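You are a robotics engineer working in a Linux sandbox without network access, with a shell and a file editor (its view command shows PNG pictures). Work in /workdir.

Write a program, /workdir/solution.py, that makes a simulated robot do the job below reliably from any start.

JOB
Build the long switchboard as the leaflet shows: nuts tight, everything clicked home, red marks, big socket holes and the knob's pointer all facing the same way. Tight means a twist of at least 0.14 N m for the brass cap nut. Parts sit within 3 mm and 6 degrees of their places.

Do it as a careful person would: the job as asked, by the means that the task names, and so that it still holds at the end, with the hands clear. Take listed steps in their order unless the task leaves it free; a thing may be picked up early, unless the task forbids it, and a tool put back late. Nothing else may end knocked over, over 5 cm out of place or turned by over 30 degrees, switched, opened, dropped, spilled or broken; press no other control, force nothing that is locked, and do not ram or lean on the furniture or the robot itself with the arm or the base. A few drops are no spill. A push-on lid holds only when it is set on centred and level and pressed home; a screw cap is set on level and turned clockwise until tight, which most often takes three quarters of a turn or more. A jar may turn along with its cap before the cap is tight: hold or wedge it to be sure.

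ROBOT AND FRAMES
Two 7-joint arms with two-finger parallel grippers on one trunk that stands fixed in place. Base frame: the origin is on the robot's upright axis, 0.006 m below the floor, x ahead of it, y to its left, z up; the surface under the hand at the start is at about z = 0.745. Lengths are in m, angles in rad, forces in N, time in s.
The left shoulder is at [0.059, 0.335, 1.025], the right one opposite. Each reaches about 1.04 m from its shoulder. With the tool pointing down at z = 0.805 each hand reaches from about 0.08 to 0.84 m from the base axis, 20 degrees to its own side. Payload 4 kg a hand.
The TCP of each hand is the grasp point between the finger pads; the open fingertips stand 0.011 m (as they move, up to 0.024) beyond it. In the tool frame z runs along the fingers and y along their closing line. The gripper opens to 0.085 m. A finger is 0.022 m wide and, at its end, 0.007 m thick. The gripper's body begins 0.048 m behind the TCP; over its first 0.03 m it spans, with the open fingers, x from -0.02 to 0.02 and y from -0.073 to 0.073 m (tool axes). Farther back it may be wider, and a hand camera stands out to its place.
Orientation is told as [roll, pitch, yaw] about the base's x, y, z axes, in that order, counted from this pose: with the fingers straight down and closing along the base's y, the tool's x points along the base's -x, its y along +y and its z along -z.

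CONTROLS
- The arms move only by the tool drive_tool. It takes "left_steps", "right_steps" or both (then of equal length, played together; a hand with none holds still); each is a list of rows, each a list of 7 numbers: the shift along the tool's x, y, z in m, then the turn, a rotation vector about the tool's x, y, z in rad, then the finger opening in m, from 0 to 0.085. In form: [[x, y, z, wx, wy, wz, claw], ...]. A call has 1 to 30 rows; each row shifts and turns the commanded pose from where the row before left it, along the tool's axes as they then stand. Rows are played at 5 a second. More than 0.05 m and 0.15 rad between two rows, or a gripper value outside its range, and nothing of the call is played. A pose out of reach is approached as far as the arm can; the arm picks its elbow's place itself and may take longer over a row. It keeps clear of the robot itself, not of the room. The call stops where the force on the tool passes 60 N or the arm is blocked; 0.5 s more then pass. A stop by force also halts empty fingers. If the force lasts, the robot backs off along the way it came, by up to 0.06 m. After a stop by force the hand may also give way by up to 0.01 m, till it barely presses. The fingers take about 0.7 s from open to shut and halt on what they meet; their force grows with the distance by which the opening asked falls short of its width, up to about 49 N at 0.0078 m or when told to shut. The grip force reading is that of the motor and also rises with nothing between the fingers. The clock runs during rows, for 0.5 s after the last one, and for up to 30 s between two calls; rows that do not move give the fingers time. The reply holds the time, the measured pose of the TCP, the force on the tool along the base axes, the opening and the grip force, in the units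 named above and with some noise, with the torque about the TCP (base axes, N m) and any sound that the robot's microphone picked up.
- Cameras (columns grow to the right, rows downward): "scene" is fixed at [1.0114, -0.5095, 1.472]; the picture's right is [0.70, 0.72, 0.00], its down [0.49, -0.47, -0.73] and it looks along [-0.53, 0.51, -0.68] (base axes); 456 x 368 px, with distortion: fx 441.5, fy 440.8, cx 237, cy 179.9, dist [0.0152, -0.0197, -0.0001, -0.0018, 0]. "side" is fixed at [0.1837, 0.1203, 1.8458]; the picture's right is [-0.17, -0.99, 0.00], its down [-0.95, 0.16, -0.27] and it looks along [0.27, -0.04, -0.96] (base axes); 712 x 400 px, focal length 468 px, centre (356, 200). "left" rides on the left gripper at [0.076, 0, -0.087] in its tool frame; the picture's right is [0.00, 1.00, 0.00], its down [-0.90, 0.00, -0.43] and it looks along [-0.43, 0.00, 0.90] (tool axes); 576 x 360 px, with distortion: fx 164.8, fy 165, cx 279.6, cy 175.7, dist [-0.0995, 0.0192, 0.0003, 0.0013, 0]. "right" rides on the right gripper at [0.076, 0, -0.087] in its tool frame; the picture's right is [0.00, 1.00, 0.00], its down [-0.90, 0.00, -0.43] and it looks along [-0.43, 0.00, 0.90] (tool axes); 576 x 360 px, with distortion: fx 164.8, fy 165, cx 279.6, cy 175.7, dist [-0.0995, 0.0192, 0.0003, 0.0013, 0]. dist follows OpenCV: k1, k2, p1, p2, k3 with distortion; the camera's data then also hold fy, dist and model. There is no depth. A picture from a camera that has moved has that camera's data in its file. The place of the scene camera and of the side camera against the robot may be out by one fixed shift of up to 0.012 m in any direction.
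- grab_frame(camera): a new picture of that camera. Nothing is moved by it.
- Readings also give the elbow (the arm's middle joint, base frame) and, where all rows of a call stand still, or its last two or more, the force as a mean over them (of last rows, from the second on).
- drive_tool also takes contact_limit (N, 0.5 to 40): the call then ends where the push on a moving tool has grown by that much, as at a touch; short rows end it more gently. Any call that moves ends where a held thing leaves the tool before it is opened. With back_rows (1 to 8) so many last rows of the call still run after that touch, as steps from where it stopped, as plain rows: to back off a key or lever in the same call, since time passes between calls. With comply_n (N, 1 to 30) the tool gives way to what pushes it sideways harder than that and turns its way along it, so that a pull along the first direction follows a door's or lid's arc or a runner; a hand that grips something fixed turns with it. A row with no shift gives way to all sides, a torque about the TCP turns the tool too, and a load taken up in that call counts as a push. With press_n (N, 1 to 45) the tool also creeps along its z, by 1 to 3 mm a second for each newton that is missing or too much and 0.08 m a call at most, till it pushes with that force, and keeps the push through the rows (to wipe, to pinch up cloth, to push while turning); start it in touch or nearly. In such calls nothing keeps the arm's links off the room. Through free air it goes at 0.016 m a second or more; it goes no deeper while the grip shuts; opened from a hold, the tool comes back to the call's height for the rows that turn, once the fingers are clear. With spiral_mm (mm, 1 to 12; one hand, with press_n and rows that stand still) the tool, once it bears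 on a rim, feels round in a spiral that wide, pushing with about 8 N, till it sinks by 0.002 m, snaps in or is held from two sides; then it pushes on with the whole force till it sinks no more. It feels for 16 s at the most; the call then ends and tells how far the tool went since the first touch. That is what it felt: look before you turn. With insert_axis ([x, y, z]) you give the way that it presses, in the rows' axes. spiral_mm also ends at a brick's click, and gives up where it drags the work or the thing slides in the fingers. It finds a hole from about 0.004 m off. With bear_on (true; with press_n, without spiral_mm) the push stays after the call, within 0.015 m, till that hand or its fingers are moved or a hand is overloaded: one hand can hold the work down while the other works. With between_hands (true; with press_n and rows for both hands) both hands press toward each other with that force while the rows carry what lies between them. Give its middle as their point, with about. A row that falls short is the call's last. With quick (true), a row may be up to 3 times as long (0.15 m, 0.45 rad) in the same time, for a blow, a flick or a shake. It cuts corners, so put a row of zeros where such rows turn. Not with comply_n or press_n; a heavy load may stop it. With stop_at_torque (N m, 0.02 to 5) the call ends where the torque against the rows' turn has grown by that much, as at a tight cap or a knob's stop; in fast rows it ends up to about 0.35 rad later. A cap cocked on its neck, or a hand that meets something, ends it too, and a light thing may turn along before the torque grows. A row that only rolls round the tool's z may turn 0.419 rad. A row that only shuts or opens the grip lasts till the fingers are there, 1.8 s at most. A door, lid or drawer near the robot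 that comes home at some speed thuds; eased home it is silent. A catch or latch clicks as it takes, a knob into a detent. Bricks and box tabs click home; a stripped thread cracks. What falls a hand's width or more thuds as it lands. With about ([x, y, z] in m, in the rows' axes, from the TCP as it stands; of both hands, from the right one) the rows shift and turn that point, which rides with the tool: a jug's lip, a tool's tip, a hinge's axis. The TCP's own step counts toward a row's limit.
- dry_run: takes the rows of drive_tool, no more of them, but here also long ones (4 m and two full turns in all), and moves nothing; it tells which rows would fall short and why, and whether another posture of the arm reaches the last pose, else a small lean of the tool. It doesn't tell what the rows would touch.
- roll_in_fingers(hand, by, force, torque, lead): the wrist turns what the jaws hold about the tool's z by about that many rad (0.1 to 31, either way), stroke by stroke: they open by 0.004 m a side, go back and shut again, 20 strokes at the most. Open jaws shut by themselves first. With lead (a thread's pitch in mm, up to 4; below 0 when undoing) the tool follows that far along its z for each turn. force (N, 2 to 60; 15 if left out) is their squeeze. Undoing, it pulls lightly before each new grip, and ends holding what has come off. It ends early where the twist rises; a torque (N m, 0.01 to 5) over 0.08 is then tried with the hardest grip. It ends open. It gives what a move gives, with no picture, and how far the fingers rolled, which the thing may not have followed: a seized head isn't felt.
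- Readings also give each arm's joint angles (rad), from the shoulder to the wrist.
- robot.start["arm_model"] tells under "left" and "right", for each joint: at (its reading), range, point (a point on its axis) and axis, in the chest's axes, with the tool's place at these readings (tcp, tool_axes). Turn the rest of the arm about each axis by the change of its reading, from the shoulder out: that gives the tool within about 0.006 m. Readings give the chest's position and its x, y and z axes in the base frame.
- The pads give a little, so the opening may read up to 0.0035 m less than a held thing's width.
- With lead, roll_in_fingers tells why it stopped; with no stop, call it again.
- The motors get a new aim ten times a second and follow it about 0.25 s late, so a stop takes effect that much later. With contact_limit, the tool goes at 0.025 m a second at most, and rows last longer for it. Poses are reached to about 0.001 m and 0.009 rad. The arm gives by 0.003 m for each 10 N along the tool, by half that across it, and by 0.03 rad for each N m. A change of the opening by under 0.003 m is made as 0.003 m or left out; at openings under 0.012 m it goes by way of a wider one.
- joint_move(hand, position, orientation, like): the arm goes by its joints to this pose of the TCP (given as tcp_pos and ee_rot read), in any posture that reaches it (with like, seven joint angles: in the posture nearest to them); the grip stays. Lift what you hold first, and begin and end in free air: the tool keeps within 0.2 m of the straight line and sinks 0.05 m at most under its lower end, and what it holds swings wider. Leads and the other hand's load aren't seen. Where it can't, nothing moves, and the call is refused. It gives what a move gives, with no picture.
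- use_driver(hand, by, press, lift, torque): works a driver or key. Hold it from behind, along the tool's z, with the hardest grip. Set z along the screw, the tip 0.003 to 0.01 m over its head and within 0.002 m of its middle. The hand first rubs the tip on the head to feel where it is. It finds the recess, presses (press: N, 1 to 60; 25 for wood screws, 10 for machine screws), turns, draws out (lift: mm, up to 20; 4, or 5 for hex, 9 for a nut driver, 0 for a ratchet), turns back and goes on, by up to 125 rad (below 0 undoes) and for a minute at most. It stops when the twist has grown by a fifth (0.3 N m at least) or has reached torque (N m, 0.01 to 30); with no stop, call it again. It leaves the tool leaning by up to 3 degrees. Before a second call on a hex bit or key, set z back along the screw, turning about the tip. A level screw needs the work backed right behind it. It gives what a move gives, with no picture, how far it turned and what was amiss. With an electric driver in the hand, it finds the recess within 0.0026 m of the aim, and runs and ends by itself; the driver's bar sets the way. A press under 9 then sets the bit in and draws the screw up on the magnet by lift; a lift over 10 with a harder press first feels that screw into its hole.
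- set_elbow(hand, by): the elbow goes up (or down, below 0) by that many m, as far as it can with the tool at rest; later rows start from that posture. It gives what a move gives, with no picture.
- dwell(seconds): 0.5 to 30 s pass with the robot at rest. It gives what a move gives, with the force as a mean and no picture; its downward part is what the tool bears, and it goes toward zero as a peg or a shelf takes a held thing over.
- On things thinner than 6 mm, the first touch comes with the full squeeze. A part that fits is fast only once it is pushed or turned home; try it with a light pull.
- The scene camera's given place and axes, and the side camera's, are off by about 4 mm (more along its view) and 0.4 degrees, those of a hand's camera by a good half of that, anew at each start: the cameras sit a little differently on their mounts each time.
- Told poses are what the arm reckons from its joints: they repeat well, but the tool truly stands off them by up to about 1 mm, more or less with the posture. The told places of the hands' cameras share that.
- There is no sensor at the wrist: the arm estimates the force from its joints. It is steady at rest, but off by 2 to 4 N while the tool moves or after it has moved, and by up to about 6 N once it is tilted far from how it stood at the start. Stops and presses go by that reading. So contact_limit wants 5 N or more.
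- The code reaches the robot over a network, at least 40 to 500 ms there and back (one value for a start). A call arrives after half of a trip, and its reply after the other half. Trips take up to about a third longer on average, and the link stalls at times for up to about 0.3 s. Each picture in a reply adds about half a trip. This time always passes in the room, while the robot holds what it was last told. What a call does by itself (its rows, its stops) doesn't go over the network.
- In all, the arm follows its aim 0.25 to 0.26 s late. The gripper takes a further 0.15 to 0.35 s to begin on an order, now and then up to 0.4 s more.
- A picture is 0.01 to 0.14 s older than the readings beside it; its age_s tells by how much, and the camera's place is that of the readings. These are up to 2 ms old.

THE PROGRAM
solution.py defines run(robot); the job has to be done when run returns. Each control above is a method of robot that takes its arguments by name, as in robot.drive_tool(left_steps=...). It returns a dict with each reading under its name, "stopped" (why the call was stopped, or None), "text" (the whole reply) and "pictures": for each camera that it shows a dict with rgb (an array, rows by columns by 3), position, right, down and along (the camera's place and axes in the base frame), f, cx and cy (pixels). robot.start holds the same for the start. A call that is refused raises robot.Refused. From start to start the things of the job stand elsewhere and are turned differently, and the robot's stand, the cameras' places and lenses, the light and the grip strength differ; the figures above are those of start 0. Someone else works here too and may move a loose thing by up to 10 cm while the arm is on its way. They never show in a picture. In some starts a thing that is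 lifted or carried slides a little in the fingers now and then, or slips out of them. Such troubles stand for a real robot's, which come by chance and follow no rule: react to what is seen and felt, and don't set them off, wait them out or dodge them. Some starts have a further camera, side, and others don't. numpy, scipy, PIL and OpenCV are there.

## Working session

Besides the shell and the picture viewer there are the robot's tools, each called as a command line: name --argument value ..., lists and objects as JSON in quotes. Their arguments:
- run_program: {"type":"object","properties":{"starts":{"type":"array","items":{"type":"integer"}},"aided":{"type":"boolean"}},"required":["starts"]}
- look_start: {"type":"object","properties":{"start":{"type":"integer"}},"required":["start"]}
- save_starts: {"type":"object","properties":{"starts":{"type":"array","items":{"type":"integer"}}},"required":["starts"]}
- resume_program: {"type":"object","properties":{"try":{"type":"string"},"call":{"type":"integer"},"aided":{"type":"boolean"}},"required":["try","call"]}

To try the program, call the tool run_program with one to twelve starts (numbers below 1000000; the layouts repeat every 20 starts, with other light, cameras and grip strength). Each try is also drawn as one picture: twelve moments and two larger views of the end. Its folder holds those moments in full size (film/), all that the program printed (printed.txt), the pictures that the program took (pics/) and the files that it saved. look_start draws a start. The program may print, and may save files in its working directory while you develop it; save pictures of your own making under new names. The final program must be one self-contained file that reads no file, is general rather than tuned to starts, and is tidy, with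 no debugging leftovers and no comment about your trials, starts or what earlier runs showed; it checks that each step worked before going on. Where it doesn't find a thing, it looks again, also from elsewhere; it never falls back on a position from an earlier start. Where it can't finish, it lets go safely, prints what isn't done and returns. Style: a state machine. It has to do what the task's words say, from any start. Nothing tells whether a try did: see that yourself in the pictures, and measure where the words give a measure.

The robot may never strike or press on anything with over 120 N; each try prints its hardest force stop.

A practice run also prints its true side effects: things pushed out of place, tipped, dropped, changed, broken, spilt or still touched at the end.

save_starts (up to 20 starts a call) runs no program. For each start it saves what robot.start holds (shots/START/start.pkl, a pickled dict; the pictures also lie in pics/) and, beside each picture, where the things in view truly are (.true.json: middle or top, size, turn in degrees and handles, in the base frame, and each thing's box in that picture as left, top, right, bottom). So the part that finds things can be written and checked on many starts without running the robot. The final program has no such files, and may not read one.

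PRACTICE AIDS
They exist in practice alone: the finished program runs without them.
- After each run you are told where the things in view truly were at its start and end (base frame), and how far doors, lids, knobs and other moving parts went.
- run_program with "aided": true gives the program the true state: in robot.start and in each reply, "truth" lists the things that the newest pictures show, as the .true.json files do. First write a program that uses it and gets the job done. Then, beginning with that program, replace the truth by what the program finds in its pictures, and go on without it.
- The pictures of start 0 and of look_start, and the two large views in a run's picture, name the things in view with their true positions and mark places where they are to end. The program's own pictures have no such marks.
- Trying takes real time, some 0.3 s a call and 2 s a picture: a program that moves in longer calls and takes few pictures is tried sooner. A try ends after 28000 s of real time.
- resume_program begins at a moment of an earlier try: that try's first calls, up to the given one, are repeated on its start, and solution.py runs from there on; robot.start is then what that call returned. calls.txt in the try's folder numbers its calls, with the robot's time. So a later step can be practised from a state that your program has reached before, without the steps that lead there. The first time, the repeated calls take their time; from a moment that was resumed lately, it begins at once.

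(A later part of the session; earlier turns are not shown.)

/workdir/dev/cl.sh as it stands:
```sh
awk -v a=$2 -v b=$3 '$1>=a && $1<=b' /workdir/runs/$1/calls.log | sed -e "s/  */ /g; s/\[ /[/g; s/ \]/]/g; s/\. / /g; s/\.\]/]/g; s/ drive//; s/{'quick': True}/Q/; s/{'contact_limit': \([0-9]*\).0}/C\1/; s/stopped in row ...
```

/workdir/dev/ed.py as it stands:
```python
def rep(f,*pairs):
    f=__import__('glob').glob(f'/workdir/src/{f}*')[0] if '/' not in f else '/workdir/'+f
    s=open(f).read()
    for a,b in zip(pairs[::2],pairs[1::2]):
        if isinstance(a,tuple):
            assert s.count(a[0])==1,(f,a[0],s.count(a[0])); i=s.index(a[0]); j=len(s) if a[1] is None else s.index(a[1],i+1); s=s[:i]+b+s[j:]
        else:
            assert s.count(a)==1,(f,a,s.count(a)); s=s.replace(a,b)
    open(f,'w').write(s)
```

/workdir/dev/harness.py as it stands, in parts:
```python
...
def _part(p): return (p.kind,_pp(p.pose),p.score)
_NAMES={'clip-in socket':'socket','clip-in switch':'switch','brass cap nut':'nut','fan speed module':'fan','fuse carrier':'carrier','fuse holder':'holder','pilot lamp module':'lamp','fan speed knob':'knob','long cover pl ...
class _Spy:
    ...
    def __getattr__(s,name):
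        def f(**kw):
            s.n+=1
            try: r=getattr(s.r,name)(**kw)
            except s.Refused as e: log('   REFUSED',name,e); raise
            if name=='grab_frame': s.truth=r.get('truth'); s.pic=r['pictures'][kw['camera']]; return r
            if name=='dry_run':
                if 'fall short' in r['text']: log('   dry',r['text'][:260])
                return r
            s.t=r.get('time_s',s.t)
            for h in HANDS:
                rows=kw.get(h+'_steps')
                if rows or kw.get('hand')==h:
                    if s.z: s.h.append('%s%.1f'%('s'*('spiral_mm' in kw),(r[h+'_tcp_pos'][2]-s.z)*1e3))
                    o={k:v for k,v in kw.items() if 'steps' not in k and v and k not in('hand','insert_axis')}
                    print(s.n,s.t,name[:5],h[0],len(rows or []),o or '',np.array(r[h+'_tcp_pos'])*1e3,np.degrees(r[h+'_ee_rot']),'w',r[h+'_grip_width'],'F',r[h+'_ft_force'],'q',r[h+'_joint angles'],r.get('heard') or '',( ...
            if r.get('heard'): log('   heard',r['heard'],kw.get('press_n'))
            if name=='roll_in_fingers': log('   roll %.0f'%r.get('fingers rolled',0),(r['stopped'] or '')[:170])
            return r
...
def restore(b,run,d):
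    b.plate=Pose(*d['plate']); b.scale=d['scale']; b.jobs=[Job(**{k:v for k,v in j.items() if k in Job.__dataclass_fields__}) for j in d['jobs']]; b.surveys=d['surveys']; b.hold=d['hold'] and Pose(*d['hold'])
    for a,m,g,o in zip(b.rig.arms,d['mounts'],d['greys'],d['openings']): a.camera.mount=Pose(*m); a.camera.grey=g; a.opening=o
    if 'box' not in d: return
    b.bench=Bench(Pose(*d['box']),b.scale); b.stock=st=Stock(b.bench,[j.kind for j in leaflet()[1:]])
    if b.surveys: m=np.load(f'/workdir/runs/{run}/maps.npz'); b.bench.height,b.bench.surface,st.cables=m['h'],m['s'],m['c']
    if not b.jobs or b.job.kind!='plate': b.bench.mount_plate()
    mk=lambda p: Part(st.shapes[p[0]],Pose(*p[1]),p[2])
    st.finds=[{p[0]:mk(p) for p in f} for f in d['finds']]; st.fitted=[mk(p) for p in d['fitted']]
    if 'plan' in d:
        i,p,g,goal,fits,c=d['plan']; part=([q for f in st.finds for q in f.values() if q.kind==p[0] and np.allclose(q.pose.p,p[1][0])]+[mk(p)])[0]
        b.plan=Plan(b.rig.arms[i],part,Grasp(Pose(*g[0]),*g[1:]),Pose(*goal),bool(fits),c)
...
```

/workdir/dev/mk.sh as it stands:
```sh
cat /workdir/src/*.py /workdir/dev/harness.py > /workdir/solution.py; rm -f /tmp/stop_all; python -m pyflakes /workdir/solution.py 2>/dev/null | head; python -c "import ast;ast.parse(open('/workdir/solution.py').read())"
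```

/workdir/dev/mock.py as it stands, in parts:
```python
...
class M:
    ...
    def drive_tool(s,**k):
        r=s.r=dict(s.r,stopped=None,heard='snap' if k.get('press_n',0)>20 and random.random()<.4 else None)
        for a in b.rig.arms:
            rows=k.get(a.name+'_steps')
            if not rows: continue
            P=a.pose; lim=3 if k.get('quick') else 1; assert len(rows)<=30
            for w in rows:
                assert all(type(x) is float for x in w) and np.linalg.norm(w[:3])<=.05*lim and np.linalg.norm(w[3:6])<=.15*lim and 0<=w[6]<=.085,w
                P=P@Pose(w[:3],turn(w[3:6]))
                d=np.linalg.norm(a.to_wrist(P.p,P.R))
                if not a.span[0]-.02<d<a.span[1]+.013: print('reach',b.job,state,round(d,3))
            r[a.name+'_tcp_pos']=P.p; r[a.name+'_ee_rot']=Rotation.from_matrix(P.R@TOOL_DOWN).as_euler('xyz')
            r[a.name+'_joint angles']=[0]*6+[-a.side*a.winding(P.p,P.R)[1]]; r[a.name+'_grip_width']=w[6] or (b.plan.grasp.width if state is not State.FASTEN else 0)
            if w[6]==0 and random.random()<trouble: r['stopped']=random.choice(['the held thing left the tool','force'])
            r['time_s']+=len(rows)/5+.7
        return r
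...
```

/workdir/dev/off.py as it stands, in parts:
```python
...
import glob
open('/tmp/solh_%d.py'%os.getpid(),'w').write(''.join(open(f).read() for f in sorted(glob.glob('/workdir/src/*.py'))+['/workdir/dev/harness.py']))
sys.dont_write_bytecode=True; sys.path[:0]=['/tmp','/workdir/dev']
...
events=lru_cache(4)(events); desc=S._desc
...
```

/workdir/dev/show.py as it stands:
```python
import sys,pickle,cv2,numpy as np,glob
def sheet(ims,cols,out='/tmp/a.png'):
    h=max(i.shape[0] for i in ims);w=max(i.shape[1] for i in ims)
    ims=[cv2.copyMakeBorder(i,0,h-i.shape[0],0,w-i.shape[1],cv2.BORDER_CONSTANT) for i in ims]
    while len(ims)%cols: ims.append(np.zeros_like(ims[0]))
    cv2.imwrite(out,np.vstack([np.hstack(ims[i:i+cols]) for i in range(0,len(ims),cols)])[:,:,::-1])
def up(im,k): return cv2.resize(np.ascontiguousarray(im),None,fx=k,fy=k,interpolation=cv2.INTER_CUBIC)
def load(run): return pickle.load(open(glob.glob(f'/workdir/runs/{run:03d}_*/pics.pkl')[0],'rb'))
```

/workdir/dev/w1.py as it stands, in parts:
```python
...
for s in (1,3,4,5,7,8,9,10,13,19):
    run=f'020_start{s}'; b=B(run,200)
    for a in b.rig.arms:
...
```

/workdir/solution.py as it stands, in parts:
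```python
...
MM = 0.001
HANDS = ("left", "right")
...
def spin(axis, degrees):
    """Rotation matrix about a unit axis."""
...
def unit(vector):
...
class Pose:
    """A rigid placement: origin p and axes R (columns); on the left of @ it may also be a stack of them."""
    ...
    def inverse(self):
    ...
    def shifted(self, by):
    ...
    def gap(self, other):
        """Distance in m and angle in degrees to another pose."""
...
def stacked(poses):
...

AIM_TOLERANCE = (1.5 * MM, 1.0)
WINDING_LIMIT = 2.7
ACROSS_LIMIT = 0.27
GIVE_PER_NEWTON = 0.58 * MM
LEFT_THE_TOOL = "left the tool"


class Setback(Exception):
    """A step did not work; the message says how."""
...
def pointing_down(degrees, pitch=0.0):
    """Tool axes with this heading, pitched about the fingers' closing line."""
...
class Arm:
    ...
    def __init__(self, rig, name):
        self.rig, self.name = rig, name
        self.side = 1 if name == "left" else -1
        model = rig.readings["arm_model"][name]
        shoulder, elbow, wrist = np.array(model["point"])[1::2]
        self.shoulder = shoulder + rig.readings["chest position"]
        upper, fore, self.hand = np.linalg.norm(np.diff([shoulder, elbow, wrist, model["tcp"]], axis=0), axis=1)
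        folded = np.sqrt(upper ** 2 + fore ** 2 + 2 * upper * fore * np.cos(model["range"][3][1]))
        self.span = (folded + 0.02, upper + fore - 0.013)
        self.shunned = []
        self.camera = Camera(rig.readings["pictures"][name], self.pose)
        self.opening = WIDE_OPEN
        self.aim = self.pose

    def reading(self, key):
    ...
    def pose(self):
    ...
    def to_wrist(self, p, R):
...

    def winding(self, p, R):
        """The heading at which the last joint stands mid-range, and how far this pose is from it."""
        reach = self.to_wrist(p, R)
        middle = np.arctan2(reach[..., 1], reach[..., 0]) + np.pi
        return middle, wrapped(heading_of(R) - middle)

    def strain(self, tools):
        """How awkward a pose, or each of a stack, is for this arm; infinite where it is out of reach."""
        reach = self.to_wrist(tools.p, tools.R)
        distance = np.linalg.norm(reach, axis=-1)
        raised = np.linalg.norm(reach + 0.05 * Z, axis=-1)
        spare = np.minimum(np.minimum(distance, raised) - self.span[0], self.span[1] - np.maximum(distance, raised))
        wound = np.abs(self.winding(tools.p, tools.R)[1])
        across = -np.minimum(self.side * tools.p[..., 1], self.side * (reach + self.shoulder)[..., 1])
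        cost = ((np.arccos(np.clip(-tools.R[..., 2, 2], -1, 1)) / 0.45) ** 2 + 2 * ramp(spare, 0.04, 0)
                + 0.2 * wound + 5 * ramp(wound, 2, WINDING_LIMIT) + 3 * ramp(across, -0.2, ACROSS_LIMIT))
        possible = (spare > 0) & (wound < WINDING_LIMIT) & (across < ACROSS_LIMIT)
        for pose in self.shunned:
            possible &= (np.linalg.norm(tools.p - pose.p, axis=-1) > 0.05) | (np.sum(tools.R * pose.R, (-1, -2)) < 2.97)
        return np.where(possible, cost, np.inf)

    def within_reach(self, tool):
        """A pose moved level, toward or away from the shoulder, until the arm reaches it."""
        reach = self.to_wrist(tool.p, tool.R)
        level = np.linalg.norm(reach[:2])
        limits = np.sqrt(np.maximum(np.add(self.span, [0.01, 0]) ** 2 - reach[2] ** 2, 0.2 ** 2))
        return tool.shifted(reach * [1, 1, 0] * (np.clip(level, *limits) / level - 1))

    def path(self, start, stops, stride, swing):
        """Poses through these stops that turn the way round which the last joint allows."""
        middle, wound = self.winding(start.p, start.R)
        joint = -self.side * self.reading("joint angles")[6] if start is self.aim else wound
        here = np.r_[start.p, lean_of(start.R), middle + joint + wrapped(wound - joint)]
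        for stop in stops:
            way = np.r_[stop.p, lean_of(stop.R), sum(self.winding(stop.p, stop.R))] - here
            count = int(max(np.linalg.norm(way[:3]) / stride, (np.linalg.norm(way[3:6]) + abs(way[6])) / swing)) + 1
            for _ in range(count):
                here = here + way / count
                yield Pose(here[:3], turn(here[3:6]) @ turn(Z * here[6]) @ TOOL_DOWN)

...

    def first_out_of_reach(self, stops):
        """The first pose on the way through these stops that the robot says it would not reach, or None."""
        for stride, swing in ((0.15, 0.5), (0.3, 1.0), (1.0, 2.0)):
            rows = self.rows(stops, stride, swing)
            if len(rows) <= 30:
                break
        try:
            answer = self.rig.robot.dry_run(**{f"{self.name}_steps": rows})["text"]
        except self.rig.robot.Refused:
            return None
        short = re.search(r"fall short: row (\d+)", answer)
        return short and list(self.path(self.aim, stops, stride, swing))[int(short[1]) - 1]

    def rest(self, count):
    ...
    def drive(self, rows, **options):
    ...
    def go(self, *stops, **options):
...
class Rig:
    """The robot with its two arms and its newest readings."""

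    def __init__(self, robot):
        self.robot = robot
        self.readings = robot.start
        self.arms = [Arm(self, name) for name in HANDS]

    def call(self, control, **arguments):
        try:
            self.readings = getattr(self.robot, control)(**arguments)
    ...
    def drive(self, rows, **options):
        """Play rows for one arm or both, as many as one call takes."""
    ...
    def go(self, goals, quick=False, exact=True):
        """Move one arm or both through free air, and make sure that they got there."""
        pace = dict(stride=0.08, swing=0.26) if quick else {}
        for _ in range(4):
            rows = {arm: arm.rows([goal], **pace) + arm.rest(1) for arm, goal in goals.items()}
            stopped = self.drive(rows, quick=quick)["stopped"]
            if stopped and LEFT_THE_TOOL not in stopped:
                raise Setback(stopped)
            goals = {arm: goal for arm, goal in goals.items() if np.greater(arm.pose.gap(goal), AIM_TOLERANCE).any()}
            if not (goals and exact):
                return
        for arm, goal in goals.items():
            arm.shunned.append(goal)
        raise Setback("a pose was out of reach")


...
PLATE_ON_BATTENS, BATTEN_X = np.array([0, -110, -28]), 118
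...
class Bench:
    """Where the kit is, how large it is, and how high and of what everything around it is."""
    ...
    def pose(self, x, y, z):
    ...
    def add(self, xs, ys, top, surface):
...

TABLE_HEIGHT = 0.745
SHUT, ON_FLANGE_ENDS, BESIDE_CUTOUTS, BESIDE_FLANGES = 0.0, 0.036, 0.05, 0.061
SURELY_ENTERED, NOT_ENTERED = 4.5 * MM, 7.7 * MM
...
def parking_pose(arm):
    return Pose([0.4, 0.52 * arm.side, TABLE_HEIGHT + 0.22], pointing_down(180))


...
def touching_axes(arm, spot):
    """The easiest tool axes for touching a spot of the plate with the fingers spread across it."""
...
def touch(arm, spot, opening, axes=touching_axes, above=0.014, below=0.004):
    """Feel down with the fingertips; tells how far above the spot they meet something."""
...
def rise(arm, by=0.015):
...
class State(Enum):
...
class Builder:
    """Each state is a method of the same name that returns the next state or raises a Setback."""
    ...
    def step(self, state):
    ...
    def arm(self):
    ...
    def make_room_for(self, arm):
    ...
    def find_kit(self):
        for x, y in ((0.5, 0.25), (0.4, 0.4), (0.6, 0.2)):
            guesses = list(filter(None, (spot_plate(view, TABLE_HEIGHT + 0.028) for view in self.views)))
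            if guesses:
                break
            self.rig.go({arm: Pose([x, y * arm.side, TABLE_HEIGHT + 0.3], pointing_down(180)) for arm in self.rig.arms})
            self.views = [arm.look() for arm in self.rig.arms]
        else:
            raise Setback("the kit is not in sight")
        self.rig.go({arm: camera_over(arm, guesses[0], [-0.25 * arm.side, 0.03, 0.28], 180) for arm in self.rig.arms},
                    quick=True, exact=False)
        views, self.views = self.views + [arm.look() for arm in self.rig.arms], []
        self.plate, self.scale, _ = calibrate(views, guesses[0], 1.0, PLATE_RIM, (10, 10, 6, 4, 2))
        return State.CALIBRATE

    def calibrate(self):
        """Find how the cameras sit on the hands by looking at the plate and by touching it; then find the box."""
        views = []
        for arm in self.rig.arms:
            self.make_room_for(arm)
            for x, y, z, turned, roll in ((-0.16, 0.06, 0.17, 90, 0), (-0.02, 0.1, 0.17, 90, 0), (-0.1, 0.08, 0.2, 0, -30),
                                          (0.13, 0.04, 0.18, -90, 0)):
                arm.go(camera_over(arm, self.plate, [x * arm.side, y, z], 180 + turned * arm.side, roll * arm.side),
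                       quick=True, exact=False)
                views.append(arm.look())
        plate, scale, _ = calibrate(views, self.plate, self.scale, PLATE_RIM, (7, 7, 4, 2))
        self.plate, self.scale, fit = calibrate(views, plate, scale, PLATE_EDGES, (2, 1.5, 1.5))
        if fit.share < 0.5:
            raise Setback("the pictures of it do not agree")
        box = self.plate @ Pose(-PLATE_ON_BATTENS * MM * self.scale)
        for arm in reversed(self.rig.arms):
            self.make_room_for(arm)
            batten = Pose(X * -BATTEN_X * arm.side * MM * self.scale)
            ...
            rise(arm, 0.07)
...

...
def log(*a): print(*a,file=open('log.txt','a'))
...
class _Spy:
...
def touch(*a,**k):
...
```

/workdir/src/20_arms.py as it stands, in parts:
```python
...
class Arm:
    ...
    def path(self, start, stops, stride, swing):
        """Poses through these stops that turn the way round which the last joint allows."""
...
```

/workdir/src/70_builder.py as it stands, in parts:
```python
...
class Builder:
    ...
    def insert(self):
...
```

```bash
cd /workdir && sh dev/cl.sh 020_start5 836 860; grep -h -A8 'knob.*FIT' runs/020_start*/log.txt | grep -v hold | cut -c1-60 | tr '\n' ' ' | sed 's/--/\n/g; s/  */ /g' | cut -c1-200; grep -n -i 'knob\|fan' runs/020_start5/printed.txt | head
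```

```text
836 1530.2 r 3 [490.1 -268.7 879.5] [-0.2 0.1 90.7] w 0.0245 F [0.2, -1.0, -1.6] 
837 1535.8 r 25 [468.5 -43.1 878.8] [0.2 0 -80] w 0.0245 F [-1.6, -1.0, -1.9] 
839 1537.5 r 4 [574.1 -41.4 878.2] [0 0 -79.9] w 0.0245 F [-1.0, -1.7, -1.1] 
840 1538.6 r 2 [574.1 -41.4 859.6] [0 0 -79.5] w 0.0245 F [1.1, -1.9, -2.1] 
841 1540.5 r 7 C6 [574.1 -41.4 849.8] [0 0 -79.4] w 0.0245 F [-1.6, -0.1, -2.1] TOUCH
842 1544.9 r 5 {'press_n': 9, 'spiral_mm': 3} [571.9 -42.7 840] [0.5 0 -79.6] w 0.0245 F [-1.2, 0.0, -2.4] sank
843 1546.6 r 3 [572.1 -42.7 840] [0.5 0.1 -79.7] w 0.0343 F [-0.9, -0.3, -3.6] 
844 1547.6 r 2 [571.6 -42.6 864.6] [0.5 0.1 -79.7] w 0.0343 F [-0.2, -0.5, -1.1] 
845 1549.5 r 3 [571.7 -42.7 864.6] [0.5 0.1 -79.7] w 0.0 F [-0.2, -0.4, -1.2] 
846 1554.7 r 23 [573.9 -40.5 864.6] [-0.1 -11.9 119.8] w 0.0 F [-0.5, -2.7, -0.1] 
847 1556.5 r 8 C6 [574.3 -41 854] [0 -11.9 119.9] w 0.0 F [0.6, -1.2, 0.6] TOUCH
848 1558.2 r 5 {'press_n': 25} [575.1 -40.6 852.6] [-0.5 -11.6 120] w 0.0 F [-6.7, -5.9, 23.8] 
849 1559.8 r 5 {'press_n': 35} [575.4 -40.3 852.4] [-0.6 -11.4 120] w 0.0 F [-9.7, -8.3, 34.6] 
850 1561.5 r 5 {'press_n': 45} [575.5 -39.8 852.4] [-0.9 -11.2 120] w 0.0 F [-11.4, -9.7, 45.0] 
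851 1563.1 r 5 [576.7 -40 853.6] [-0.5 -11.8 120] w 0.0 F [1.5, -2.0, 5.6] 
852 1564.1 r 2 [574.3 -40.9 863.6] [0 -11.9 119.9] w 0.0 F [0.3, -2.3, -1.6] 
853 1565.2 r 2 [576.6 -40.3 868.9] [-0.5 -11.9 120] w 0.0 F [-0.5, -1.1, -1.9] 
854 1567.2 r 7 [574.7 -41.4 864.5] [0 -0.1 91.4] w 0.0 F [-0.2, -1.3, -1.3] 
855 1569.5 r 8 C6 [574.8 -41.2 852.3] [0 -0.1 91.4] w 0.0 F [-1.4, -1.6, -1.3] TOUCH
856 1570.6 r 2 [573.8 -41.4 866.8] [0 -0.1 91.4] w 0.0 F [-1.1, -0.5, -1.1] 
857 1572.6 r 3 [573.8 -41.4 866.9] [0 -0.1 91.4] w 0.0615 F [-1.1, -0.6, -1.2] 
858 1573.7 r 2 [573.5 -41.7 836.6] [0 -0.1 91.4] w 0.0615 F [-0.7, -2.6, -1.6] 
859 1575.9 r 8 C6 [573.7 -41.2 825.1] [0 -0.1 91.4] w 0.0615 F [-2.1, -1.0, -0.3] TOUCH
860 1577.2 r 3 [573.6 -41.5 869.8] [-0.1 -0.1 91.4] w 0.0615 F [-0.1, -1.6, -0.3] 
@643 1324s knob at +124 mm [428. 92. -49.] t0 sc779 r FIT c in 0.3 touch 0.8 heard snap 25 @677 1370s carrier at -135 mm [ 224. -113. -38.] t90 sc792 @702 1410s carrier at -135 mm [ -1. -125. -33.] t0
 @1227 2323s knob at +124 mm [ 410. -106. -36.] t0 sc635 r F in 13.4 s3.0 touch 4.6 heard snap 35 @1264 2386s carrier at -135 mm [ 4. -208. -48.] t90 sc879 @1290 2422s carrier at -135 mm [ 360. -125. 
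 @627 1337s knob at +124 mm [ 385. -100. -38.] t0 sc668 r FI in 10.6 s0.7 touch 0.6 heard snap 25 @661 1394s carrier at -135 mm [ 105. -221. -48.] t90 sc802 dry right hand would fall short: row 2, 3, 
 @1003 2079s knob at +124 mm [ 292. -118. -37.] t0 sc705 r F in 1.5 touch 1.8 heard snap 35 @1040 2135s carrier at -135 mm [ 48. -179. -38.] t90 sc779 @1064 2175s carrier at -135 mm [ 359. -124. -32.]
 @771 1492s knob at +124 mm [367. -92. -36.] t0 sc663 r FIT c in 10.8 s0.7 touch 1.6 heard snap 25 @804 1548s carrier at -135 mm [ 83. -220. -49.] t90 sc899 !! LOCATE @830 stopped in row 5 (right hand
 @774 1490s knob at +124 mm [251. 93. -50.] t0 sc814 r FIT c in 0.4 touch 0.8 heard snap 25 @810 1539s carrier at -135 mm [ 195. -203. -49.] t90 sc928 @837 1570s carrier at -135 mm [360. -95. -38.] t9
 @816 1516s knob at +124 mm [359. -90. -37.] t0 sc619 r FIT c in 12.0 s2.2 touch 3.1 touch 2.1 touch 1.7 !! LOCATE @860 stopped in row 8 (right hand): the arm was @860 1582s carrier at -135 mm !! not 
 @699 1513s knob at +124 mm [415. -59. -37.] t0 sc692 r FIT c in 0.7 touch 1.5 heard snap 25 @735 1577s carrier at -135 mm [ -13. -213. -50.] t90 sc895 @762 1622s carrier at -135 mm [-61. -95. -33.] t
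 @761 1659s knob at +124 mm [ 389. -180. -38.] t0 sc713 r FI in 0.5 touch 1.9 heard snap 35 @800 1716s carrier at -135 mm [446. -65. -49.] t90 sc1001 r @825 1756s carrier at -135 mm [ 299. -125. -38.]
 @656 1270s knob at +124 mm [283. -68. -38.] t0 sc698 r FIT c in 1.3 touch 1.4 heard snap 25 @690 1317s carrier at -135 mm [ 218. -212. -50.] t90 sc1007 @717 1348s carrier at -135 mm [360. -95. -38.] 
```

```bash
cd /workdir && cat > /tmp/k.py <<'E'
import sys; sys.path.insert(0,'/workdir/dev')
from off import *
for s in (1,3,4,5,7,8,9,10,13,19):
    E=events(f'020_start{s}'); k=[e for e in E if e['e']=='state'][-1]['scale']; T={}
    for e in E:
        for t in e.get('truth') or []: T[t['name']]=t
    a,f=T['fan speed knob'],T['fan speed module']; c,h=T['fuse carrier'],T['fuse holder']
    print(s,'k%.3f'%k,(np.subtract(a['centre'],f['centre']))*1e3/k,a['tilt'],a['yaw']-f['yaw'])
print(a)
E
python /tmp/k.py; for s in 1 8 10 19; do n=$(grep 'knob.*FIT' runs/020_start$s/log.txt | tail -1 | sed 's/@\([0-9]*\).*/\1/'); sh dev/cl.sh 020_start$s $((n+26)) $((n+40)) | grep -B1 "'press_n': [234]" ; done
```

```text
1 k0.963 [ 0.   0.  12.5] 0 -2.0
3 k0.951 [ 0.   0.  12.6] 0 2.0
4 k0.966 [ 0.   0.  12.4] 0 -2.0
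5 k0.956 [ 0.   0.  14.6] 0 -1.0
7 k0.997 [ 0.  0. 13.] 0 1.0
8 k0.965 [ 0.   0.  12.4] 0 1.0
9 k1.004 [ 0.  0. 12.] 0 -1.0
10 k0.982 [ 0.   0.  13.2] 0 4.0
13 k0.963 [ 0.   0.  12.5] 0 0.0
19 k0.990 [ 0.   0.  13.1] 0 0.0
{'name': 'fan speed knob', 'centre': [0.6, -0.147, 0.816], 'size': [0.026, 0.026, 0.016], 'yaw': -86.0, 'tilt': 0, 'foot_top_z': [0.808, 0.823]}
674 1354.1 r 8 C6 [557 -68.2 847.2] [0 -12 120.2] w 0.0 F [0.1, 0.2, 3.3] TOUCH
675 1355.7 r 5 {'press_n': 25} [557.4 -68.9 845.2] [-0.3 -11.8 120.2] w 0.0 F [-4.6, -2.0, 25.6] snap 
795 1695.7 r 8 C6 [735.3 -119.5 843.7] [-0.1 -25.1 99.9] w 0.0 F [0.4, 0.0, 0.1] TOUCH
796 1697.4 r 5 {'press_n': 25} [735.8 -119.7 842.4] [-0.9 -25.3 100.4] w 0.0 F [-5.6, -3.0, 22.8] 
797 1699.2 r 5 {'press_n': 35} [736 -119.8 841.5] [-1.2 -25.3 100.6] w 0.0 F [-9.1, -4.7, 34.1] snap 
1259 2364.3 r 8 C6 [733 -101.3 841.4] [-0.1 -25.2 100] w 0.0 F [3.5, 0.3, 1.0] TOUCH
1260 2366.0 r 5 {'press_n': 25} [733.6 -101.2 840.7] [-0.8 -25.4 100.2] w 0.0 F [-4.4, -2.9, 23.7] 
1261 2367.7 r 5 {'press_n': 35} [733.9 -101.3 839.4] [-0.9 -25.5 100.3] w 0.0 F [-9.1, -5.4, 33.3] snap 
1035 2114.5 r 8 C6 [599.9 -146.7 850] [-0.2 -11.9 109.8] w 0.0 F [0.8, -0.4, 0.6] TOUCH
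1036 2116.3 r 5 {'press_n': 25} [600.2 -147 848.5] [-0.6 -11.5 109.9] w 0.0 F [-6.5, -4.0, 25.4] 
1037 2118.1 r 5 {'press_n': 35} [600.1 -147 847.8] [-0.7 -11.4 109.9] w 0.0 F [-9.9, -5.8, 35.0] snap 
```

```bash
cd /workdir && cat > /tmp/e.py <<'E'
import sys; sys.path.insert(0,'/workdir/dev')
from ed import rep
rep('20','''GIVE_PER_NEWTON = 0.58 * MM
''','''GIVE_PER_NEWTON = 0.58 * MM
FREE_LEFT, FREE_RIGHT = 0.8, 0.7
HAND_ROOM, ELBOW_ROOM = 0.12, 0.08
''',
'''        upper, fore, self.hand = np.linalg.norm(np.diff([shoulder, elbow, wrist, model["tcp"]], axis=0), axis=1)
''','''        upper, fore, self.hand = np.linalg.norm(np.diff([shoulder, elbow, wrist, model["tcp"]], axis=0), axis=1)
        self.limbs = upper, fore
''',
'''        possible = (spare > 0) & (wound < WINDING_LIMIT) & (across < ACROSS_LIMIT)
''','''        possible = (spare > 0) & (wound < WINDING_LIMIT) & (across < ACROSS_LIMIT) & (self.hand_room(tools) > 0)
''',
'''    def winding(self, p, R):''','''    def room(self, points):
        """How far points lie short of the table's end on this arm's side, beyond which the room is not free."""
        return (FREE_LEFT if self.side > 0 else FREE_RIGHT) + self.side * self.rig.table.inverse(points)[..., 0]

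    def hand_room(self, tools):
        return np.minimum(self.room(tools.p), self.room(tools.p - self.hand * tools.R[..., 2])) - HAND_ROOM

    def winding(self, p, R):''',
'''        """A pose moved level, toward or away from the shoulder, until the arm reaches it."""
''','''        """A pose moved level until the hand is over the table and the arm reaches it."""
        tool = tool.shifted(self.rig.table.R[:, 0] * self.side * max(-self.hand_room(tool), 0))
''',
'''    def first_out_of_reach(self, stops):''','''    def elbow_circle(self, tools):
        """The circle on which the elbow can swing in each pose: its middle, its upward and its outward radius."""
        reach, (upper, fore) = self.to_wrist(tools.p, tools.R), self.limbs
        distance = np.linalg.norm(reach, axis=-1, keepdims=True)
        along = (upper ** 2 - fore ** 2 + distance ** 2) / (2 * distance)
        leftward = unit(np.cross(Z, reach)) * np.sqrt(np.maximum(upper ** 2 - along ** 2, 1e-4))
        return self.shoulder + along * unit(reach), np.cross(unit(reach), leftward), self.side * leftward

    def swivel(self):
        middle, upward, outward = self.elbow_circle(self.pose)
        return np.arctan2(*np.array([outward, upward]) @ (self.reading("elbow") - middle))

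    def raise_elbow(self):
        """Bring the elbow back up where it has drifted far aside or toward the table's end."""
        if abs(self.swivel()) > 0.7 or self.swivel() > 0.25 and self.room(self.reading("elbow")) < 2 * ELBOW_ROOM:
            self.rig.call("set_elbow", hand=self.name, by=0.3)
            self.aim = self.pose

    def stage_toward(self, goal):
        """The farthest pose on the way to a goal up to which the elbow stays clear, however it drifts."""
        if np.less(self.aim.gap(goal), (0.04, 10)).all():
            return goal
        self.raise_elbow()
        poses = list(self.path(self.aim, [goal], 0.03, 0.13))[:-1] + [goal]
        shift, degrees = self.aim.gap(poses[0])
        drift = (2 * shift + np.radians(degrees) / 2) * np.arange(1, len(poses) + 1)
        swivels = self.swivel() + np.outer(np.linspace(-1, 1, 9), drift)[..., None]
        middle, upward, outward = self.elbow_circle(stacked(poses))
        elbows = middle + np.cos(swivels) * upward + np.sin(swivels) * outward
        clear = np.all((self.room(elbows) > ELBOW_ROOM) & (elbows[..., 2] > self.rig.table.p[2] + 0.15), 0)
        return poses[max(np.argmin(np.r_[clear[:28], False]) - 1, 0)]

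    def first_out_of_reach(self, stops):''',
'''        for stride, swing in ((0.15, 0.5)''','''        self.raise_elbow()
        for stride, swing in ((0.15, 0.5)''',
'''    """The robot with its two arms and its newest readings."""
''','''    """The robot with its two arms and its newest readings; the table's frame has its x along the table."""
''',
'''        self.readings = robot.start
''','''        self.readings = robot.start
        self.table = Pose([0.5, 0, TABLE_HEIGHT], spin(Z, -90))
''',
('''        """Move one arm or both through free air''',None),'''        """Move one arm or both through free air, stage by stage, and make sure that they got there."""
        pace, misses = dict(stride=0.08, swing=0.26) if quick else {}, 0
        while goals:
            stages = {arm: arm.stage_toward(goal) for arm, goal in goals.items()}
            rows = {arm: arm.rows([stage], **pace) + arm.rest(1) for arm, stage in stages.items()}
            stopped = self.drive(rows, quick=quick)["stopped"]
            if stopped and LEFT_THE_TOOL not in stopped:
                raise Setback(stopped)
            short = [arm for arm, stage in stages.items() if np.greater(arm.pose.gap(stage), AIM_TOLERANCE).any()]
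            misses += bool(short)
            if misses == 4:
                short[0].shunned.append(goals[short[0]])
                raise Setback("a pose was out of reach")
            goals = {arm: goal for arm, goal in goals.items() if (exact if arm in short else stages[arm] is not goal)}


''',
'''AIM_TOLERANCE = (1.5''','''TABLE_HEIGHT = 0.745
AIM_TOLERANCE = (1.5''')
rep('60','''TABLE_HEIGHT = 0.745
''','',
'''    return Pose([0.4, 0.52 * arm.side, TABLE_HEIGHT + 0.22], pointing_down(180))''','''    return arm.within_reach(Pose([0.4, 0.52 * arm.side, TABLE_HEIGHT + 0.22], pointing_down(180)))''')
rep('70','''            raise Setback("the kit is not in sight")
''','''            raise Setback("the kit is not in sight")
        self.rig.table = guesses[0]
''','''        box = self.plate @ Pose(-PLATE_ON''','''        self.rig.table = box = self.plate @ Pose(-PLATE_ON''')
rep('dev/harness.py',"b.bench=Bench(Pose(*d['box']),b.scale);","b.bench=Bench(Pose(*d['box']),b.scale); b.rig.table=b.bench.box;",
"'q',r[h+'_joint angles'],","'q',r[h+'_joint angles'],'room %.2f'%s.b.rig.arms[HANDS.index(h)].room(np.array(r[h+'_elbow'])),")
rep('dev/mock.py',"            r[a.name+'_tcp_pos']=P.p;","            r[a.name+'_elbow']=sum(a.elbow_circle(P)[:2]); r[a.name+'_tcp_pos']=P.p;")
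E
python /tmp/e.py; python dev/mock.py 020_start5; tail -25 runs/021_start7/solution.py; cat runs/021_start7/log.txt | cut -c1-200 | head -30
```

```text
The switchboard is built.
robot s 875.0000000000018 calls 682 cpu 18.398821064
            _snap(b,state); was=state; job=b.jobs and b.job; n=_S.n; f=getattr(b,state.name.lower())
            def wrap():
                try: return f()
                except Setback as e: log('  !!',was.name,'@%d'%n,str(e)[:200]); raise
            setattr(b,was.name.lower(),wrap); state=b.step(state); delattr(b,was.name.lower())
            if was is State.LOCATE: log('@%d %.0fs'%(n,_S.t),job,*((_desc(b.plan,b.bench),_vs(b.plan.part)) if state is State.PICK else ['!! not found']))
            elif was in(State.SURVEY,State.CALIBRATE,State.FINISH): log('@%d %.0fs'%(n,_S.t),was.name,'k%.3f'%b.scale,'missing',b.stock and b.stock.missing,'cpu %.0f'%_tm.process_time(),'MB',__import__('resource').getrusage(0).ru_maxrss>>10,[str(j) for j in b.failed] or '')
        _snap(b,state)
    except Exception: log(_tb.format_exc())

def run(robot):
    global _S
    _S=_Spy(robot); b=Builder(_S)
    def sw(a):
        S,E=a.shoulder,a.reading('elbow'); w=unit(a.to_wrist(a.pose.p,a.pose.R)); u=unit(Z-w*w[2]); return round(np.degrees(np.arctan2((E-S)@np.cross(w,u),(E-S)@u)))
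    b.rig.go({a:Pose([.42,.42*a.side,.95],pointing_down(180)) for a in b.rig.arms},quick=True)
    a=b.rig.arms[1]
    for k,(p,h,pi) in enumerate((([.42,-.42,.95],180,0),([.5,-.1,.9],90,0),([.4,-.35,.88],270,0),([.55,-.1,.9],80,0),([.36,-.3,.9],260,0),([.45,-.25,.88],270,-35),([.45,-.25,.88],270,30),([.7,-.3,.9],100,0),([.4,-.3,.9],200,0))):
        a.go(Pose(p,pointing_down(h,pi)),quick=True,exact=False); o=[sw(a)]; P=a.pose
        for by in ((.1,.1,.1),(.02,.02,.02),(.3,.3))[k%3]:
            t=_S.t
            try: r=b.rig.call('set_elbow',hand='right',by=by); o+=[(by,sw(a),round(_S.t-t,1))]
            except Setback: pass
        log(p,h,pi,o,'q',a.reading('joint angles'),'moved',np.round(P.gap(a.pose),4)*[1e3,1],r['stopped'])
    log({k:v for k,v in r.items() if not k.startswith(('left','right','chest','text'))})
[0.42, -0.42, 0.95] 180 0 [1, (0.1, 1, 1.1), (0.1, 1, 1.1), (0.1, 1, 1.2)] q [-0.3  0.3 -0.   1.9  0.   1.   0.2] moved [0. 0.] None
[0.5, -0.1, 0.9] 90 0 [-44, (0.02, -38, 1.4), (0.02, -30, 1.5), (0.02, -21, 1.6)] q [ 0.9  0.6  0.6  1.6 -0.4  1.1 -1.7] moved [0.9 0. ] None
[0.4, -0.35, 0.88] 270 0 [51, (0.3, 1, 3.6), (0.3, 1, 1.2)] q [-0.1  0.3 -0.1  2.1  0.   0.7  1.6] moved [0.2 0.1] None
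[0.55, -0.1, 0.9] 80 0 [-60, (0.1, -15, 2.7), (0.1, -9, 1.5), (0.1, -9, 1.2)] q [ 0.6  0.7  0.3  1.4 -0.2  1.1 -2. ] moved [0.3 0.1] None
[0.36, -0.3, 0.9] 260 0 [44, (0.02, 38, 1.3), (0.02, 33, 1.4), (0.02, 25, 1.4)] q [-0.8  0.4 -1.1  2.2  0.5  0.9  0.7] moved [0.5 0.4] None
[0.45, -0.25, 0.88] 270 -35 [34, (0.3, 3, 2.6), (0.3, 3, 1.1)] q [ 0.5  0.6 -0.1  1.7  0.6  1.2  0.6] moved [0.8 0.1] None
[0.45, -0.25, 0.88] 270 30 [21, (0.1, 8, 1.9), (0.1, 8, 1.2), (0.1, 8, 1.1)] q [-0.4  0.5 -0.2  2.  -0.5  0.8  2.1] moved [0.9 0. ] None
[0.7, -0.3, 0.9] 100 0 [-41, (0.02, -28, 1.6), (0.02, -7, 2.0), (0.02, -8, 1.1)] q [ 0.1  0.9  0.2  0.9 -0.1  1.3 -1.4] moved [0.4 0.2] None
[0.4, -0.3, 0.9] 200 0 [12, (0.3, 4, 1.8), (0.3, 4, 1.2)] q [-0.1  0.3 -0.2  2.1  0.1  0.8  0.2] moved [0.5 0.2] None
{'stopped': None, 'time_s': 70.2, 'truth': [{'name': 'long cover plate', 'centre': [0.516, 0.003, 0.768], 'size': [0.353, 0.076, 0.003], 'yaw': -84.0, 'tilt': 0, 'foot_top_z': [0.766, 0.769]}, {'name'
```

```bash
cd /workdir && cat > /tmp/e.py <<'E'
import sys; sys.path.insert(0,'/workdir/dev')
from ed import rep
rep('20',('''        """A pose moved level until the hand''','''    def path('''),'''        """A pose moved level until the arm reaches it and the hand is over the table."""
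        reach = self.to_wrist(tool.p, tool.R)
        level = np.linalg.norm(reach[:2])
        limits = np.sqrt(np.maximum(np.add(self.span, [0.01, 0]) ** 2 - reach[2] ** 2, 0.2 ** 2))
        tool = tool.shifted(reach * [1, 1, 0] * (np.clip(level, *limits) / level - 1))
        return tool.shifted(self.rig.table.R[:, 0] * self.side * max(-self.hand_room(tool), 0))

''')
E
python /tmp/e.py; sh dev/mk.sh; cat >> solution.py <<'E'

def run(robot):
    global _S
    _S=_Spy(robot); b=_S.b=Builder(_S); state=State.FIND_KIT
    try:
        while state is not State.SURVEY: state=b.step(state)
        for arm,pitch in zip(b.rig.arms,(0,1)):
            b.make_room_for(arm)
            spot=b.plate@Pose(X*-BATTEN_X*arm.side*MM*b.scale)
            arm.go(Pose(spot.p+Z*.08,touching_axes(arm,spot)),quick=True)
            out=unit((spot.p-arm.shoulder)*[1,1,0]); F=np.array([out,np.cross(Z,out),Z])
            log(arm.name,'r',np.linalg.norm((spot.p-arm.shoulder)[:2]).round(2),'lean',F@arm.pose.R[:,2]*57,'swivel',round(arm.swivel(),2))
            for tilt in (0,.15,.25,.35):
                touch(arm,spot,BESIDE_CUTOUTS); p=arm.pose.p; o=[]
                for f in (25,45):
                    arm.drive(arm.rest(5),press_n=f,insert_axis=(arm.pose.R.T@unit(-Z-tilt*out)).tolist()); o+=[F@arm.reading('ft_force'),F@(arm.pose.p-p)*1e3]
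                arm.drive(arm.rows([arm.aim.shifted((Z+tilt*out)*45*GIVE_PER_NEWTON)],.008)+arm.rest(1)); arm.aim=arm.pose
                log(tilt,*o,'eased',F@arm.reading('ft_force'),F@(arm.pose.p-p)*1e3); rise(arm)
            rise(arm,.07)
    except Exception: log(_tb.format_exc())
E
```

```text
(no output)
```

run_program --starts '[2,8,9]' --aided true

```text
start 2: the program ran to its end; ended at 165 s after 99 calls; force stops 0; side effects: none; picture: runs/022_start2/film.png
truly, at the start (base frame, m): long cover plate middle [0.442, -0.035, 0.77], turned -86.0 degrees; brass cap nut middle [0.669, -0.278, 0.749], turned 149.0 degrees; brass cap nut middle [0.669, -0.341, 0.749], turned -121.0 degrees; clip-in socket middle [0.571, -0.26, 0.767], turned -86.0 degrees; clip-in socket middle [0.629, -0.436, 0.766], turned 166.0 degrees; clip-in switch middle [0.523, 0.366, 0.768], turned -86.0 degrees; clip-in switch middle [0.625, 0.254, 0.754], turned 82.0 degrees; clip-in switch middle [0.531, 0.257, 0.768], turned -86.0 degrees; clip-in switch middle [0.611, 0.32, 0.754], turned 108.0 degrees; clip-in switch middle [0.508, 0.434, 0.754], turned -12.0 degrees; fuse holder middle [0.347, 0.34, 0.765], turned -65.0 degrees; pilot lamp module middle [0.365, 0.268, 0.766], turned 164.0 degrees; fan speed module middle [0.524, -0.417, 0.771], turned -108.0 degrees; fuse carrier middle [0.359, -0.189, 0.749], turned -79.0 degrees; fan speed knob middle [0.483, -0.318, 0.762], turned -9.0 degrees; long varnished back box middle [0.553, -0.026, 0.784], turned -86.0 degrees
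truly, at the end (base frame, m): long cover plate middle [0.441, -0.035, 0.77], turned -86.0 degrees; brass cap nut middle [0.669, -0.278, 0.749], turned 149.0 degrees; brass cap nut middle [0.669, -0.341, 0.749], turned -121.0 degrees; clip-in socket middle [0.571, -0.26, 0.767], turned -86.0 degrees; clip-in socket middle [0.629, -0.436, 0.766], turned 166.0 degrees; clip-in switch middle [0.523, 0.366, 0.768], turned -86.0 degrees; clip-in switch middle [0.625, 0.254, 0.754], turned 82.0 degrees; clip-in switch middle [0.531, 0.257, 0.768], turned -86.0 degrees; clip-in switch middle [0.611, 0.32, 0.754], turned 108.0 degrees; clip-in switch middle [0.508, 0.434, 0.754], turned -12.0 degrees; fuse holder middle [0.348, 0.34, 0.765], turned -65.0 degrees; pilot lamp module middle [0.365, 0.268, 0.766], turned 164.0 degrees; fan speed module middle [0.524, -0.417, 0.771], turned -108.0 degrees; fuse carrier middle [0.359, -0.189, 0.749], turned -79.0 degrees; fan speed knob middle [0.484, -0.318, 0.762], turned -9.0 degrees; switchboard kit board middle [0.492, -0.031, 0.757], turned -86.0 degrees

start 8: the program ran to its end; ended at 176 s after 102 calls; force stops 0; side effects: none; picture: runs/022_start8/film.png
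truly, at the start (base frame, m): long cover plate middle [0.614, -0.009, 0.763], turned -83.0 degrees; brass cap nut middle [0.675, -0.379, 0.755], turned -179.0 degrees; brass cap nut middle [0.697, -0.324, 0.755], turned 43.0 degrees; clip-in socket middle [0.746, -0.218, 0.761], turned -83.0 degrees; clip-in socket middle [0.853, -0.356, 0.747], turned 60.0 degrees; clip-in switch middle [0.765, 0.315, 0.749], turned 96.0 degrees; clip-in switch middle [0.682, 0.324, 0.762], turned 97.0 degrees; clip-in switch middle [0.75, 0.237, 0.76], turned 137.0 degrees; clip-in switch middle [0.763, 0.386, 0.749], turned -177.0 degrees; clip-in switch middle [0.481, 0.417, 0.746], turned -100.0 degrees; fuse holder middle [0.499, 0.206, 0.747], turned -2.0 degrees; pilot lamp module middle [0.617, 0.298, 0.761], turned 25.0 degrees; fan speed module middle [0.763, -0.365, 0.767], turned -83.0 degrees; fuse carrier middle [0.708, -0.43, 0.744], turned -39.0 degrees; fan speed knob middle [0.591, -0.388, 0.756], turned -84.0 degrees; switchboard kit board middle [0.661, -0.003, 0.752], turned -83.0 degrees
truly, at the end (base frame, m): long cover plate middle [0.63, -0.01, 0.763], turned -83.0 degrees; brass cap nut middle [0.675, -0.379, 0.755], turned -179.0 degrees; brass cap nut middle [0.697, -0.324, 0.755], turned 43.0 degrees; clip-in socket middle [0.746, -0.218, 0.761], turned -83.0 degrees; clip-in socket middle [0.853, -0.356, 0.747], turned 60.0 degrees; clip-in switch middle [0.765, 0.315, 0.749], turned 96.0 degrees; clip-in switch middle [0.683, 0.323, 0.762], turned 97.0 degrees; clip-in switch middle [0.75, 0.237, 0.76], turned 137.0 degrees; clip-in switch middle [0.763, 0.386, 0.749], turned -177.0 degrees; clip-in switch middle [0.481, 0.417, 0.746], turned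 -100.0 degrees; fuse holder middle [0.499, 0.206, 0.747], turned -2.0 degrees; pilot lamp module middle [0.617, 0.298, 0.761], turned 25.0 degrees; fan speed module middle [0.763, -0.365, 0.767], turned -83.0 degrees; fuse carrier middle [0.708, -0.43, 0.744], turned -39.0 degrees; fan speed knob middle [0.591, -0.388, 0.756], turned -84.0 degrees; switchboard kit board middle [0.662, -0.003, 0.752], turned -83.0 degrees

start 9: the program ran to its end; ended at 148 s after 99 calls; force stops 0; side effects: none; picture: runs/022_start9/film.png
truly, at the start (base frame, m): long cover plate middle [0.371, 0.102, 0.763], turned -85.0 degrees; brass cap nut middle [0.394, -0.148, 0.755], turned 42.0 degrees; brass cap nut middle [0.565, -0.302, 0.755], turned 37.0 degrees; clip-in socket middle [0.503, -0.118, 0.76], turned -85.0 degrees; clip-in socket middle [0.598, -0.184, 0.747], turned -153.0 degrees; clip-in switch middle [0.541, 0.503, 0.748], turned 166.0 degrees; clip-in switch middle [0.577, 0.373, 0.748], turned 177.0 degrees; clip-in switch middle [0.45, 0.443, 0.762], turned -106.0 degrees; clip-in switch middle [0.46, 0.339, 0.762], turned -85.0 degrees; clip-in switch middle [0.43, 0.554, 0.748], turned 52.0 degrees; fuse holder middle [0.288, 0.369, 0.759], turned -62.0 degrees; pilot lamp module middle [0.26, 0.253, 0.748], turned 180.0 degrees; fan speed module middle [0.374, -0.301, 0.765], turned 9.0 degrees; fuse carrier middle [0.291, -0.125, 0.743], turned -153.0 degrees; fan speed knob middle [0.44, -0.176, 0.756], turned -72.0 degrees; long varnished back box middle [0.481, 0.113, 0.778], turned -85.0 degrees
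truly, at the end (base frame, m): long cover plate middle [0.343, 0.101, 0.762], turned -83.0 degrees; brass cap nut middle [0.394, -0.148, 0.755], turned 42.0 degrees; brass cap nut middle [0.565, -0.302, 0.755], turned 37.0 degrees; clip-in socket middle [0.503, -0.118, 0.76], turned -85.0 degrees; clip-in socket middle [0.598, -0.184, 0.747], turned -153.0 degrees; clip-in switch middle [0.541, 0.503, 0.748], turned 166.0 degrees; clip-in switch middle [0.577, 0.373, 0.748], turned 177.0 degrees; clip-in switch middle [0.45, 0.443, 0.762], turned -106.0 degrees; clip-in switch middle [0.46, 0.339, 0.762], turned -85.0 degrees; clip-in switch middle [0.43, 0.554, 0.748], turned 52.0 degrees; fuse holder middle [0.288, 0.369, 0.759], turned -62.0 degrees; pilot lamp module middle [0.26, 0.253, 0.748], turned 180.0 degrees; fan speed module middle [0.374, -0.301, 0.765], turned 9.0 degrees; fuse carrier middle [0.291, -0.125, 0.743], turned -153.0 degrees; fan speed knob middle [0.44, -0.176, 0.756], turned -72.0 degrees; switchboard kit board middle [0.421, 0.107, 0.751], turned -85.0 degrees
```

```bash
cd /workdir && cat runs/022_start*/log.txt | grep -v touch | sed 's/  */ /g'
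```

```text
left r 0.45 lean [ 0. 0. -57.] swivel 0.54
0 [-4.3 1.4 26.2] [ 0.2 0. -0.2] [2.1 0.8 0.8] [ 1.3 -1.8 0. ] eased [ 1.4 -0. -0.4] [ 1.8 -1.8 26.5]
0.15 [-3. -0.9 26.5] [-0.1 -0.2 0. ] [-5.6 -0.8 42.7] [-0.2 -0.9 -1. ] eased [-0.3 -1.2 4.2] [ 0.3 -0.6 0.5]
0.25 [-1. -0.8 27.2] [-1.1 -0.6 -0.1] [-5.4 -0.9 42.9] [-2.7 -1.9 -3. ] eased [-0.2 -0.5 0.3] [0.3 0.4 1.5]
0.35 [ 1.1 -0.7 24.7] [-1.7 -1.3 -2. ] [ 2.4 0.4 15.4] [ -6.3 -1.1 -18.4] eased [1.4 1. 0.5] [-0.1 -0.3 -0.9]
right r 0.43 lean [ 0.3 -0.3 -57. ] swivel 0.13
0 [-7.7 0.3 28. ] [ 0.9 -0.3 -0.4] [-9.9 -1.2 45.5] [ 1.4 -0.4 -0.7] eased [-0.7 0.7 2.1] [ 3.1 -0.8 -0.2]
0.15 [-4.6 1. 25.2] [ 0.2 0. -0.4] [0.9 0.9 1.3] [0.1 0.3 0.4] eased [ 2.7 -0.1 -1.1] [ 3.9 0.2 25.6]
0.25 [-2.3 -1. 27.7] [ 0. 0.1 -0.4] [-5. -0. 44.9] [-1.6 0.9 -1.8] eased [ 0.6 0.8 -1.1] [ 1. -0.1 1. ]
0.35 [ 1. -0.3 27.4] [-0.5 0.2 -0.3] [-3. 2.1 47.9] [-2.7 1.3 -1.6] eased [0.9 0.5 1. ] [-1. 0.3 -0.5]
left r 0.59 lean [ -0.1 0.1 -57. ] swivel 0.24
0 [-5. 2.6 25.4] [ 2.6 -0.5 0.2] [-1.5 0.5 2.9] [ 6.4 -1.4 0.2] eased [-1.4 1.7 -0.2] [ 5.6 -1.7 26.4]
0.15 [-6.6 2.2 27.2] [ 0. -0.1 -0.1] [-10.4 1.9 46.5] [ 0.2 -0.1 -0.3] eased [-1.9 2. 8. ] [ 1.5 -0.9 0.3]
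0.25 [-5.1 -0.3 26.6] [-0.8 -0.5 -0.8] [-10.3 -0.9 46.4] [-1.8 -1.4 -2.4] eased [-2.9 -1.8 11.2] [-0.3 -1. 0. ]
0.35 [-3. -1.1 27.2] [-1.7 -0.8 -0.5] [-5.5 -1.2 50.1] [-2.6 -1.3 -1.1] eased [-4.9 -1.2 14.3] [-1.4 -0.9 0.2]
right r 0.61 lean [ 0.1 0.2 -57. ] swivel -0.68
0 [-3.5 1. 24.7] [ 1.8 0.5 -0.9] [-9.4 1.9 45.1] [ 2.3 0.4 -2.1] eased [1.5 0.3 0.8] [ 0. 0. -2.5]
0.15 [-2.5 1. 26.6] [ 0.2 -0.1 0.1] [0.8 1. 1.1] [-1.2 -0.2 0. ] eased [ 0.8 1.4 -0.3] [ 3.3 0. 26.2]
0.25 [ 0.5 1.5 25. ] [-0.7 0.4 -0.1] [ 1.3 -0.4 0.3] [-1.2 -0.4 -0.2] eased [ 0.4 1.3 -1.8] [ 5.1 -0.2 26.2]
0.35 [ 1.8 1.2 25.4] [-1.8 0.4 0.2] [-6.5 2.1 48.6] [-4.7 1.1 -1.1] eased [-1.7 1.1 3.3] [-4.5 0.8 0.3]
left r 0.32 lean [ 0.3 -0. -57. ] swivel 0.12
0 [-3.5 -1. 25.8] [0.3 0. 0.1] [-6.4 -0.1 45.2] [ 0.8 0.1 -0.5] eased [ 0.5 -2.3 -0.8] [0.3 0. 9.1]
0.15 [-2. 1. 24.8] [-0.3 -0.2 0.1] [-3.8 -1. 42.3] [-1.5 -1.3 -1.2] eased [ 1.5 -0.6 -0.1] [-0.5 -0.5 0.5]
0.25 [-1. -1.4 24.9] [-0.4 -0.3 -0.4] [ 4.1 0.7 21.6] [ 1.8 0.8 -7.4] eased [ 0.3 -0.8 -1.2] [1.6 1. 5.5]
0.35 [-0. -1.7 27.2] [-1.3 -0.5 -0.2] [ 1. -2.1 14.6] [ -5.4 -0.8 -15. ] eased [ 0.2 -2.9 -1.5] [1.1 0.2 4.8]
right r 0.45 lean [ 0.2 -0.1 -57. ] swivel 0.54
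0 [-5.9 -1.6 25.9] [0.7 0.1 0. ] [-1.8 -0.8 -0.6] [ 7.6 -2.3 -2. ] eased [-0.6 -0.1 0.1] [ 6.8 -2.7 24.4]
0.15 [-5. -1.9 27.5] [-0.8 0.4 0. ] [-8. -1.8 46.6] [-0.9 0.5 -0.3] eased [-0.8 -0.4 0. ] [ 0.1 -0.1 2.7]
0.25 [-3. -0.3 26.1] [-0.8 0.6 -0.1] [-5.4 -0.9 46.7] [-1. 1. -0.4] eased [-1.2 -0.1 -0.9] [ 0.5 -0.1 2.3]
0.35 [-2.6 -0.8 28.4] [-0.8 0.6 0.1] [-5.5 -0.3 49.2] [-2.4 2. -1. ] eased [-1.8 -1.1 3. ] [-2.6 0.8 0.4]
```

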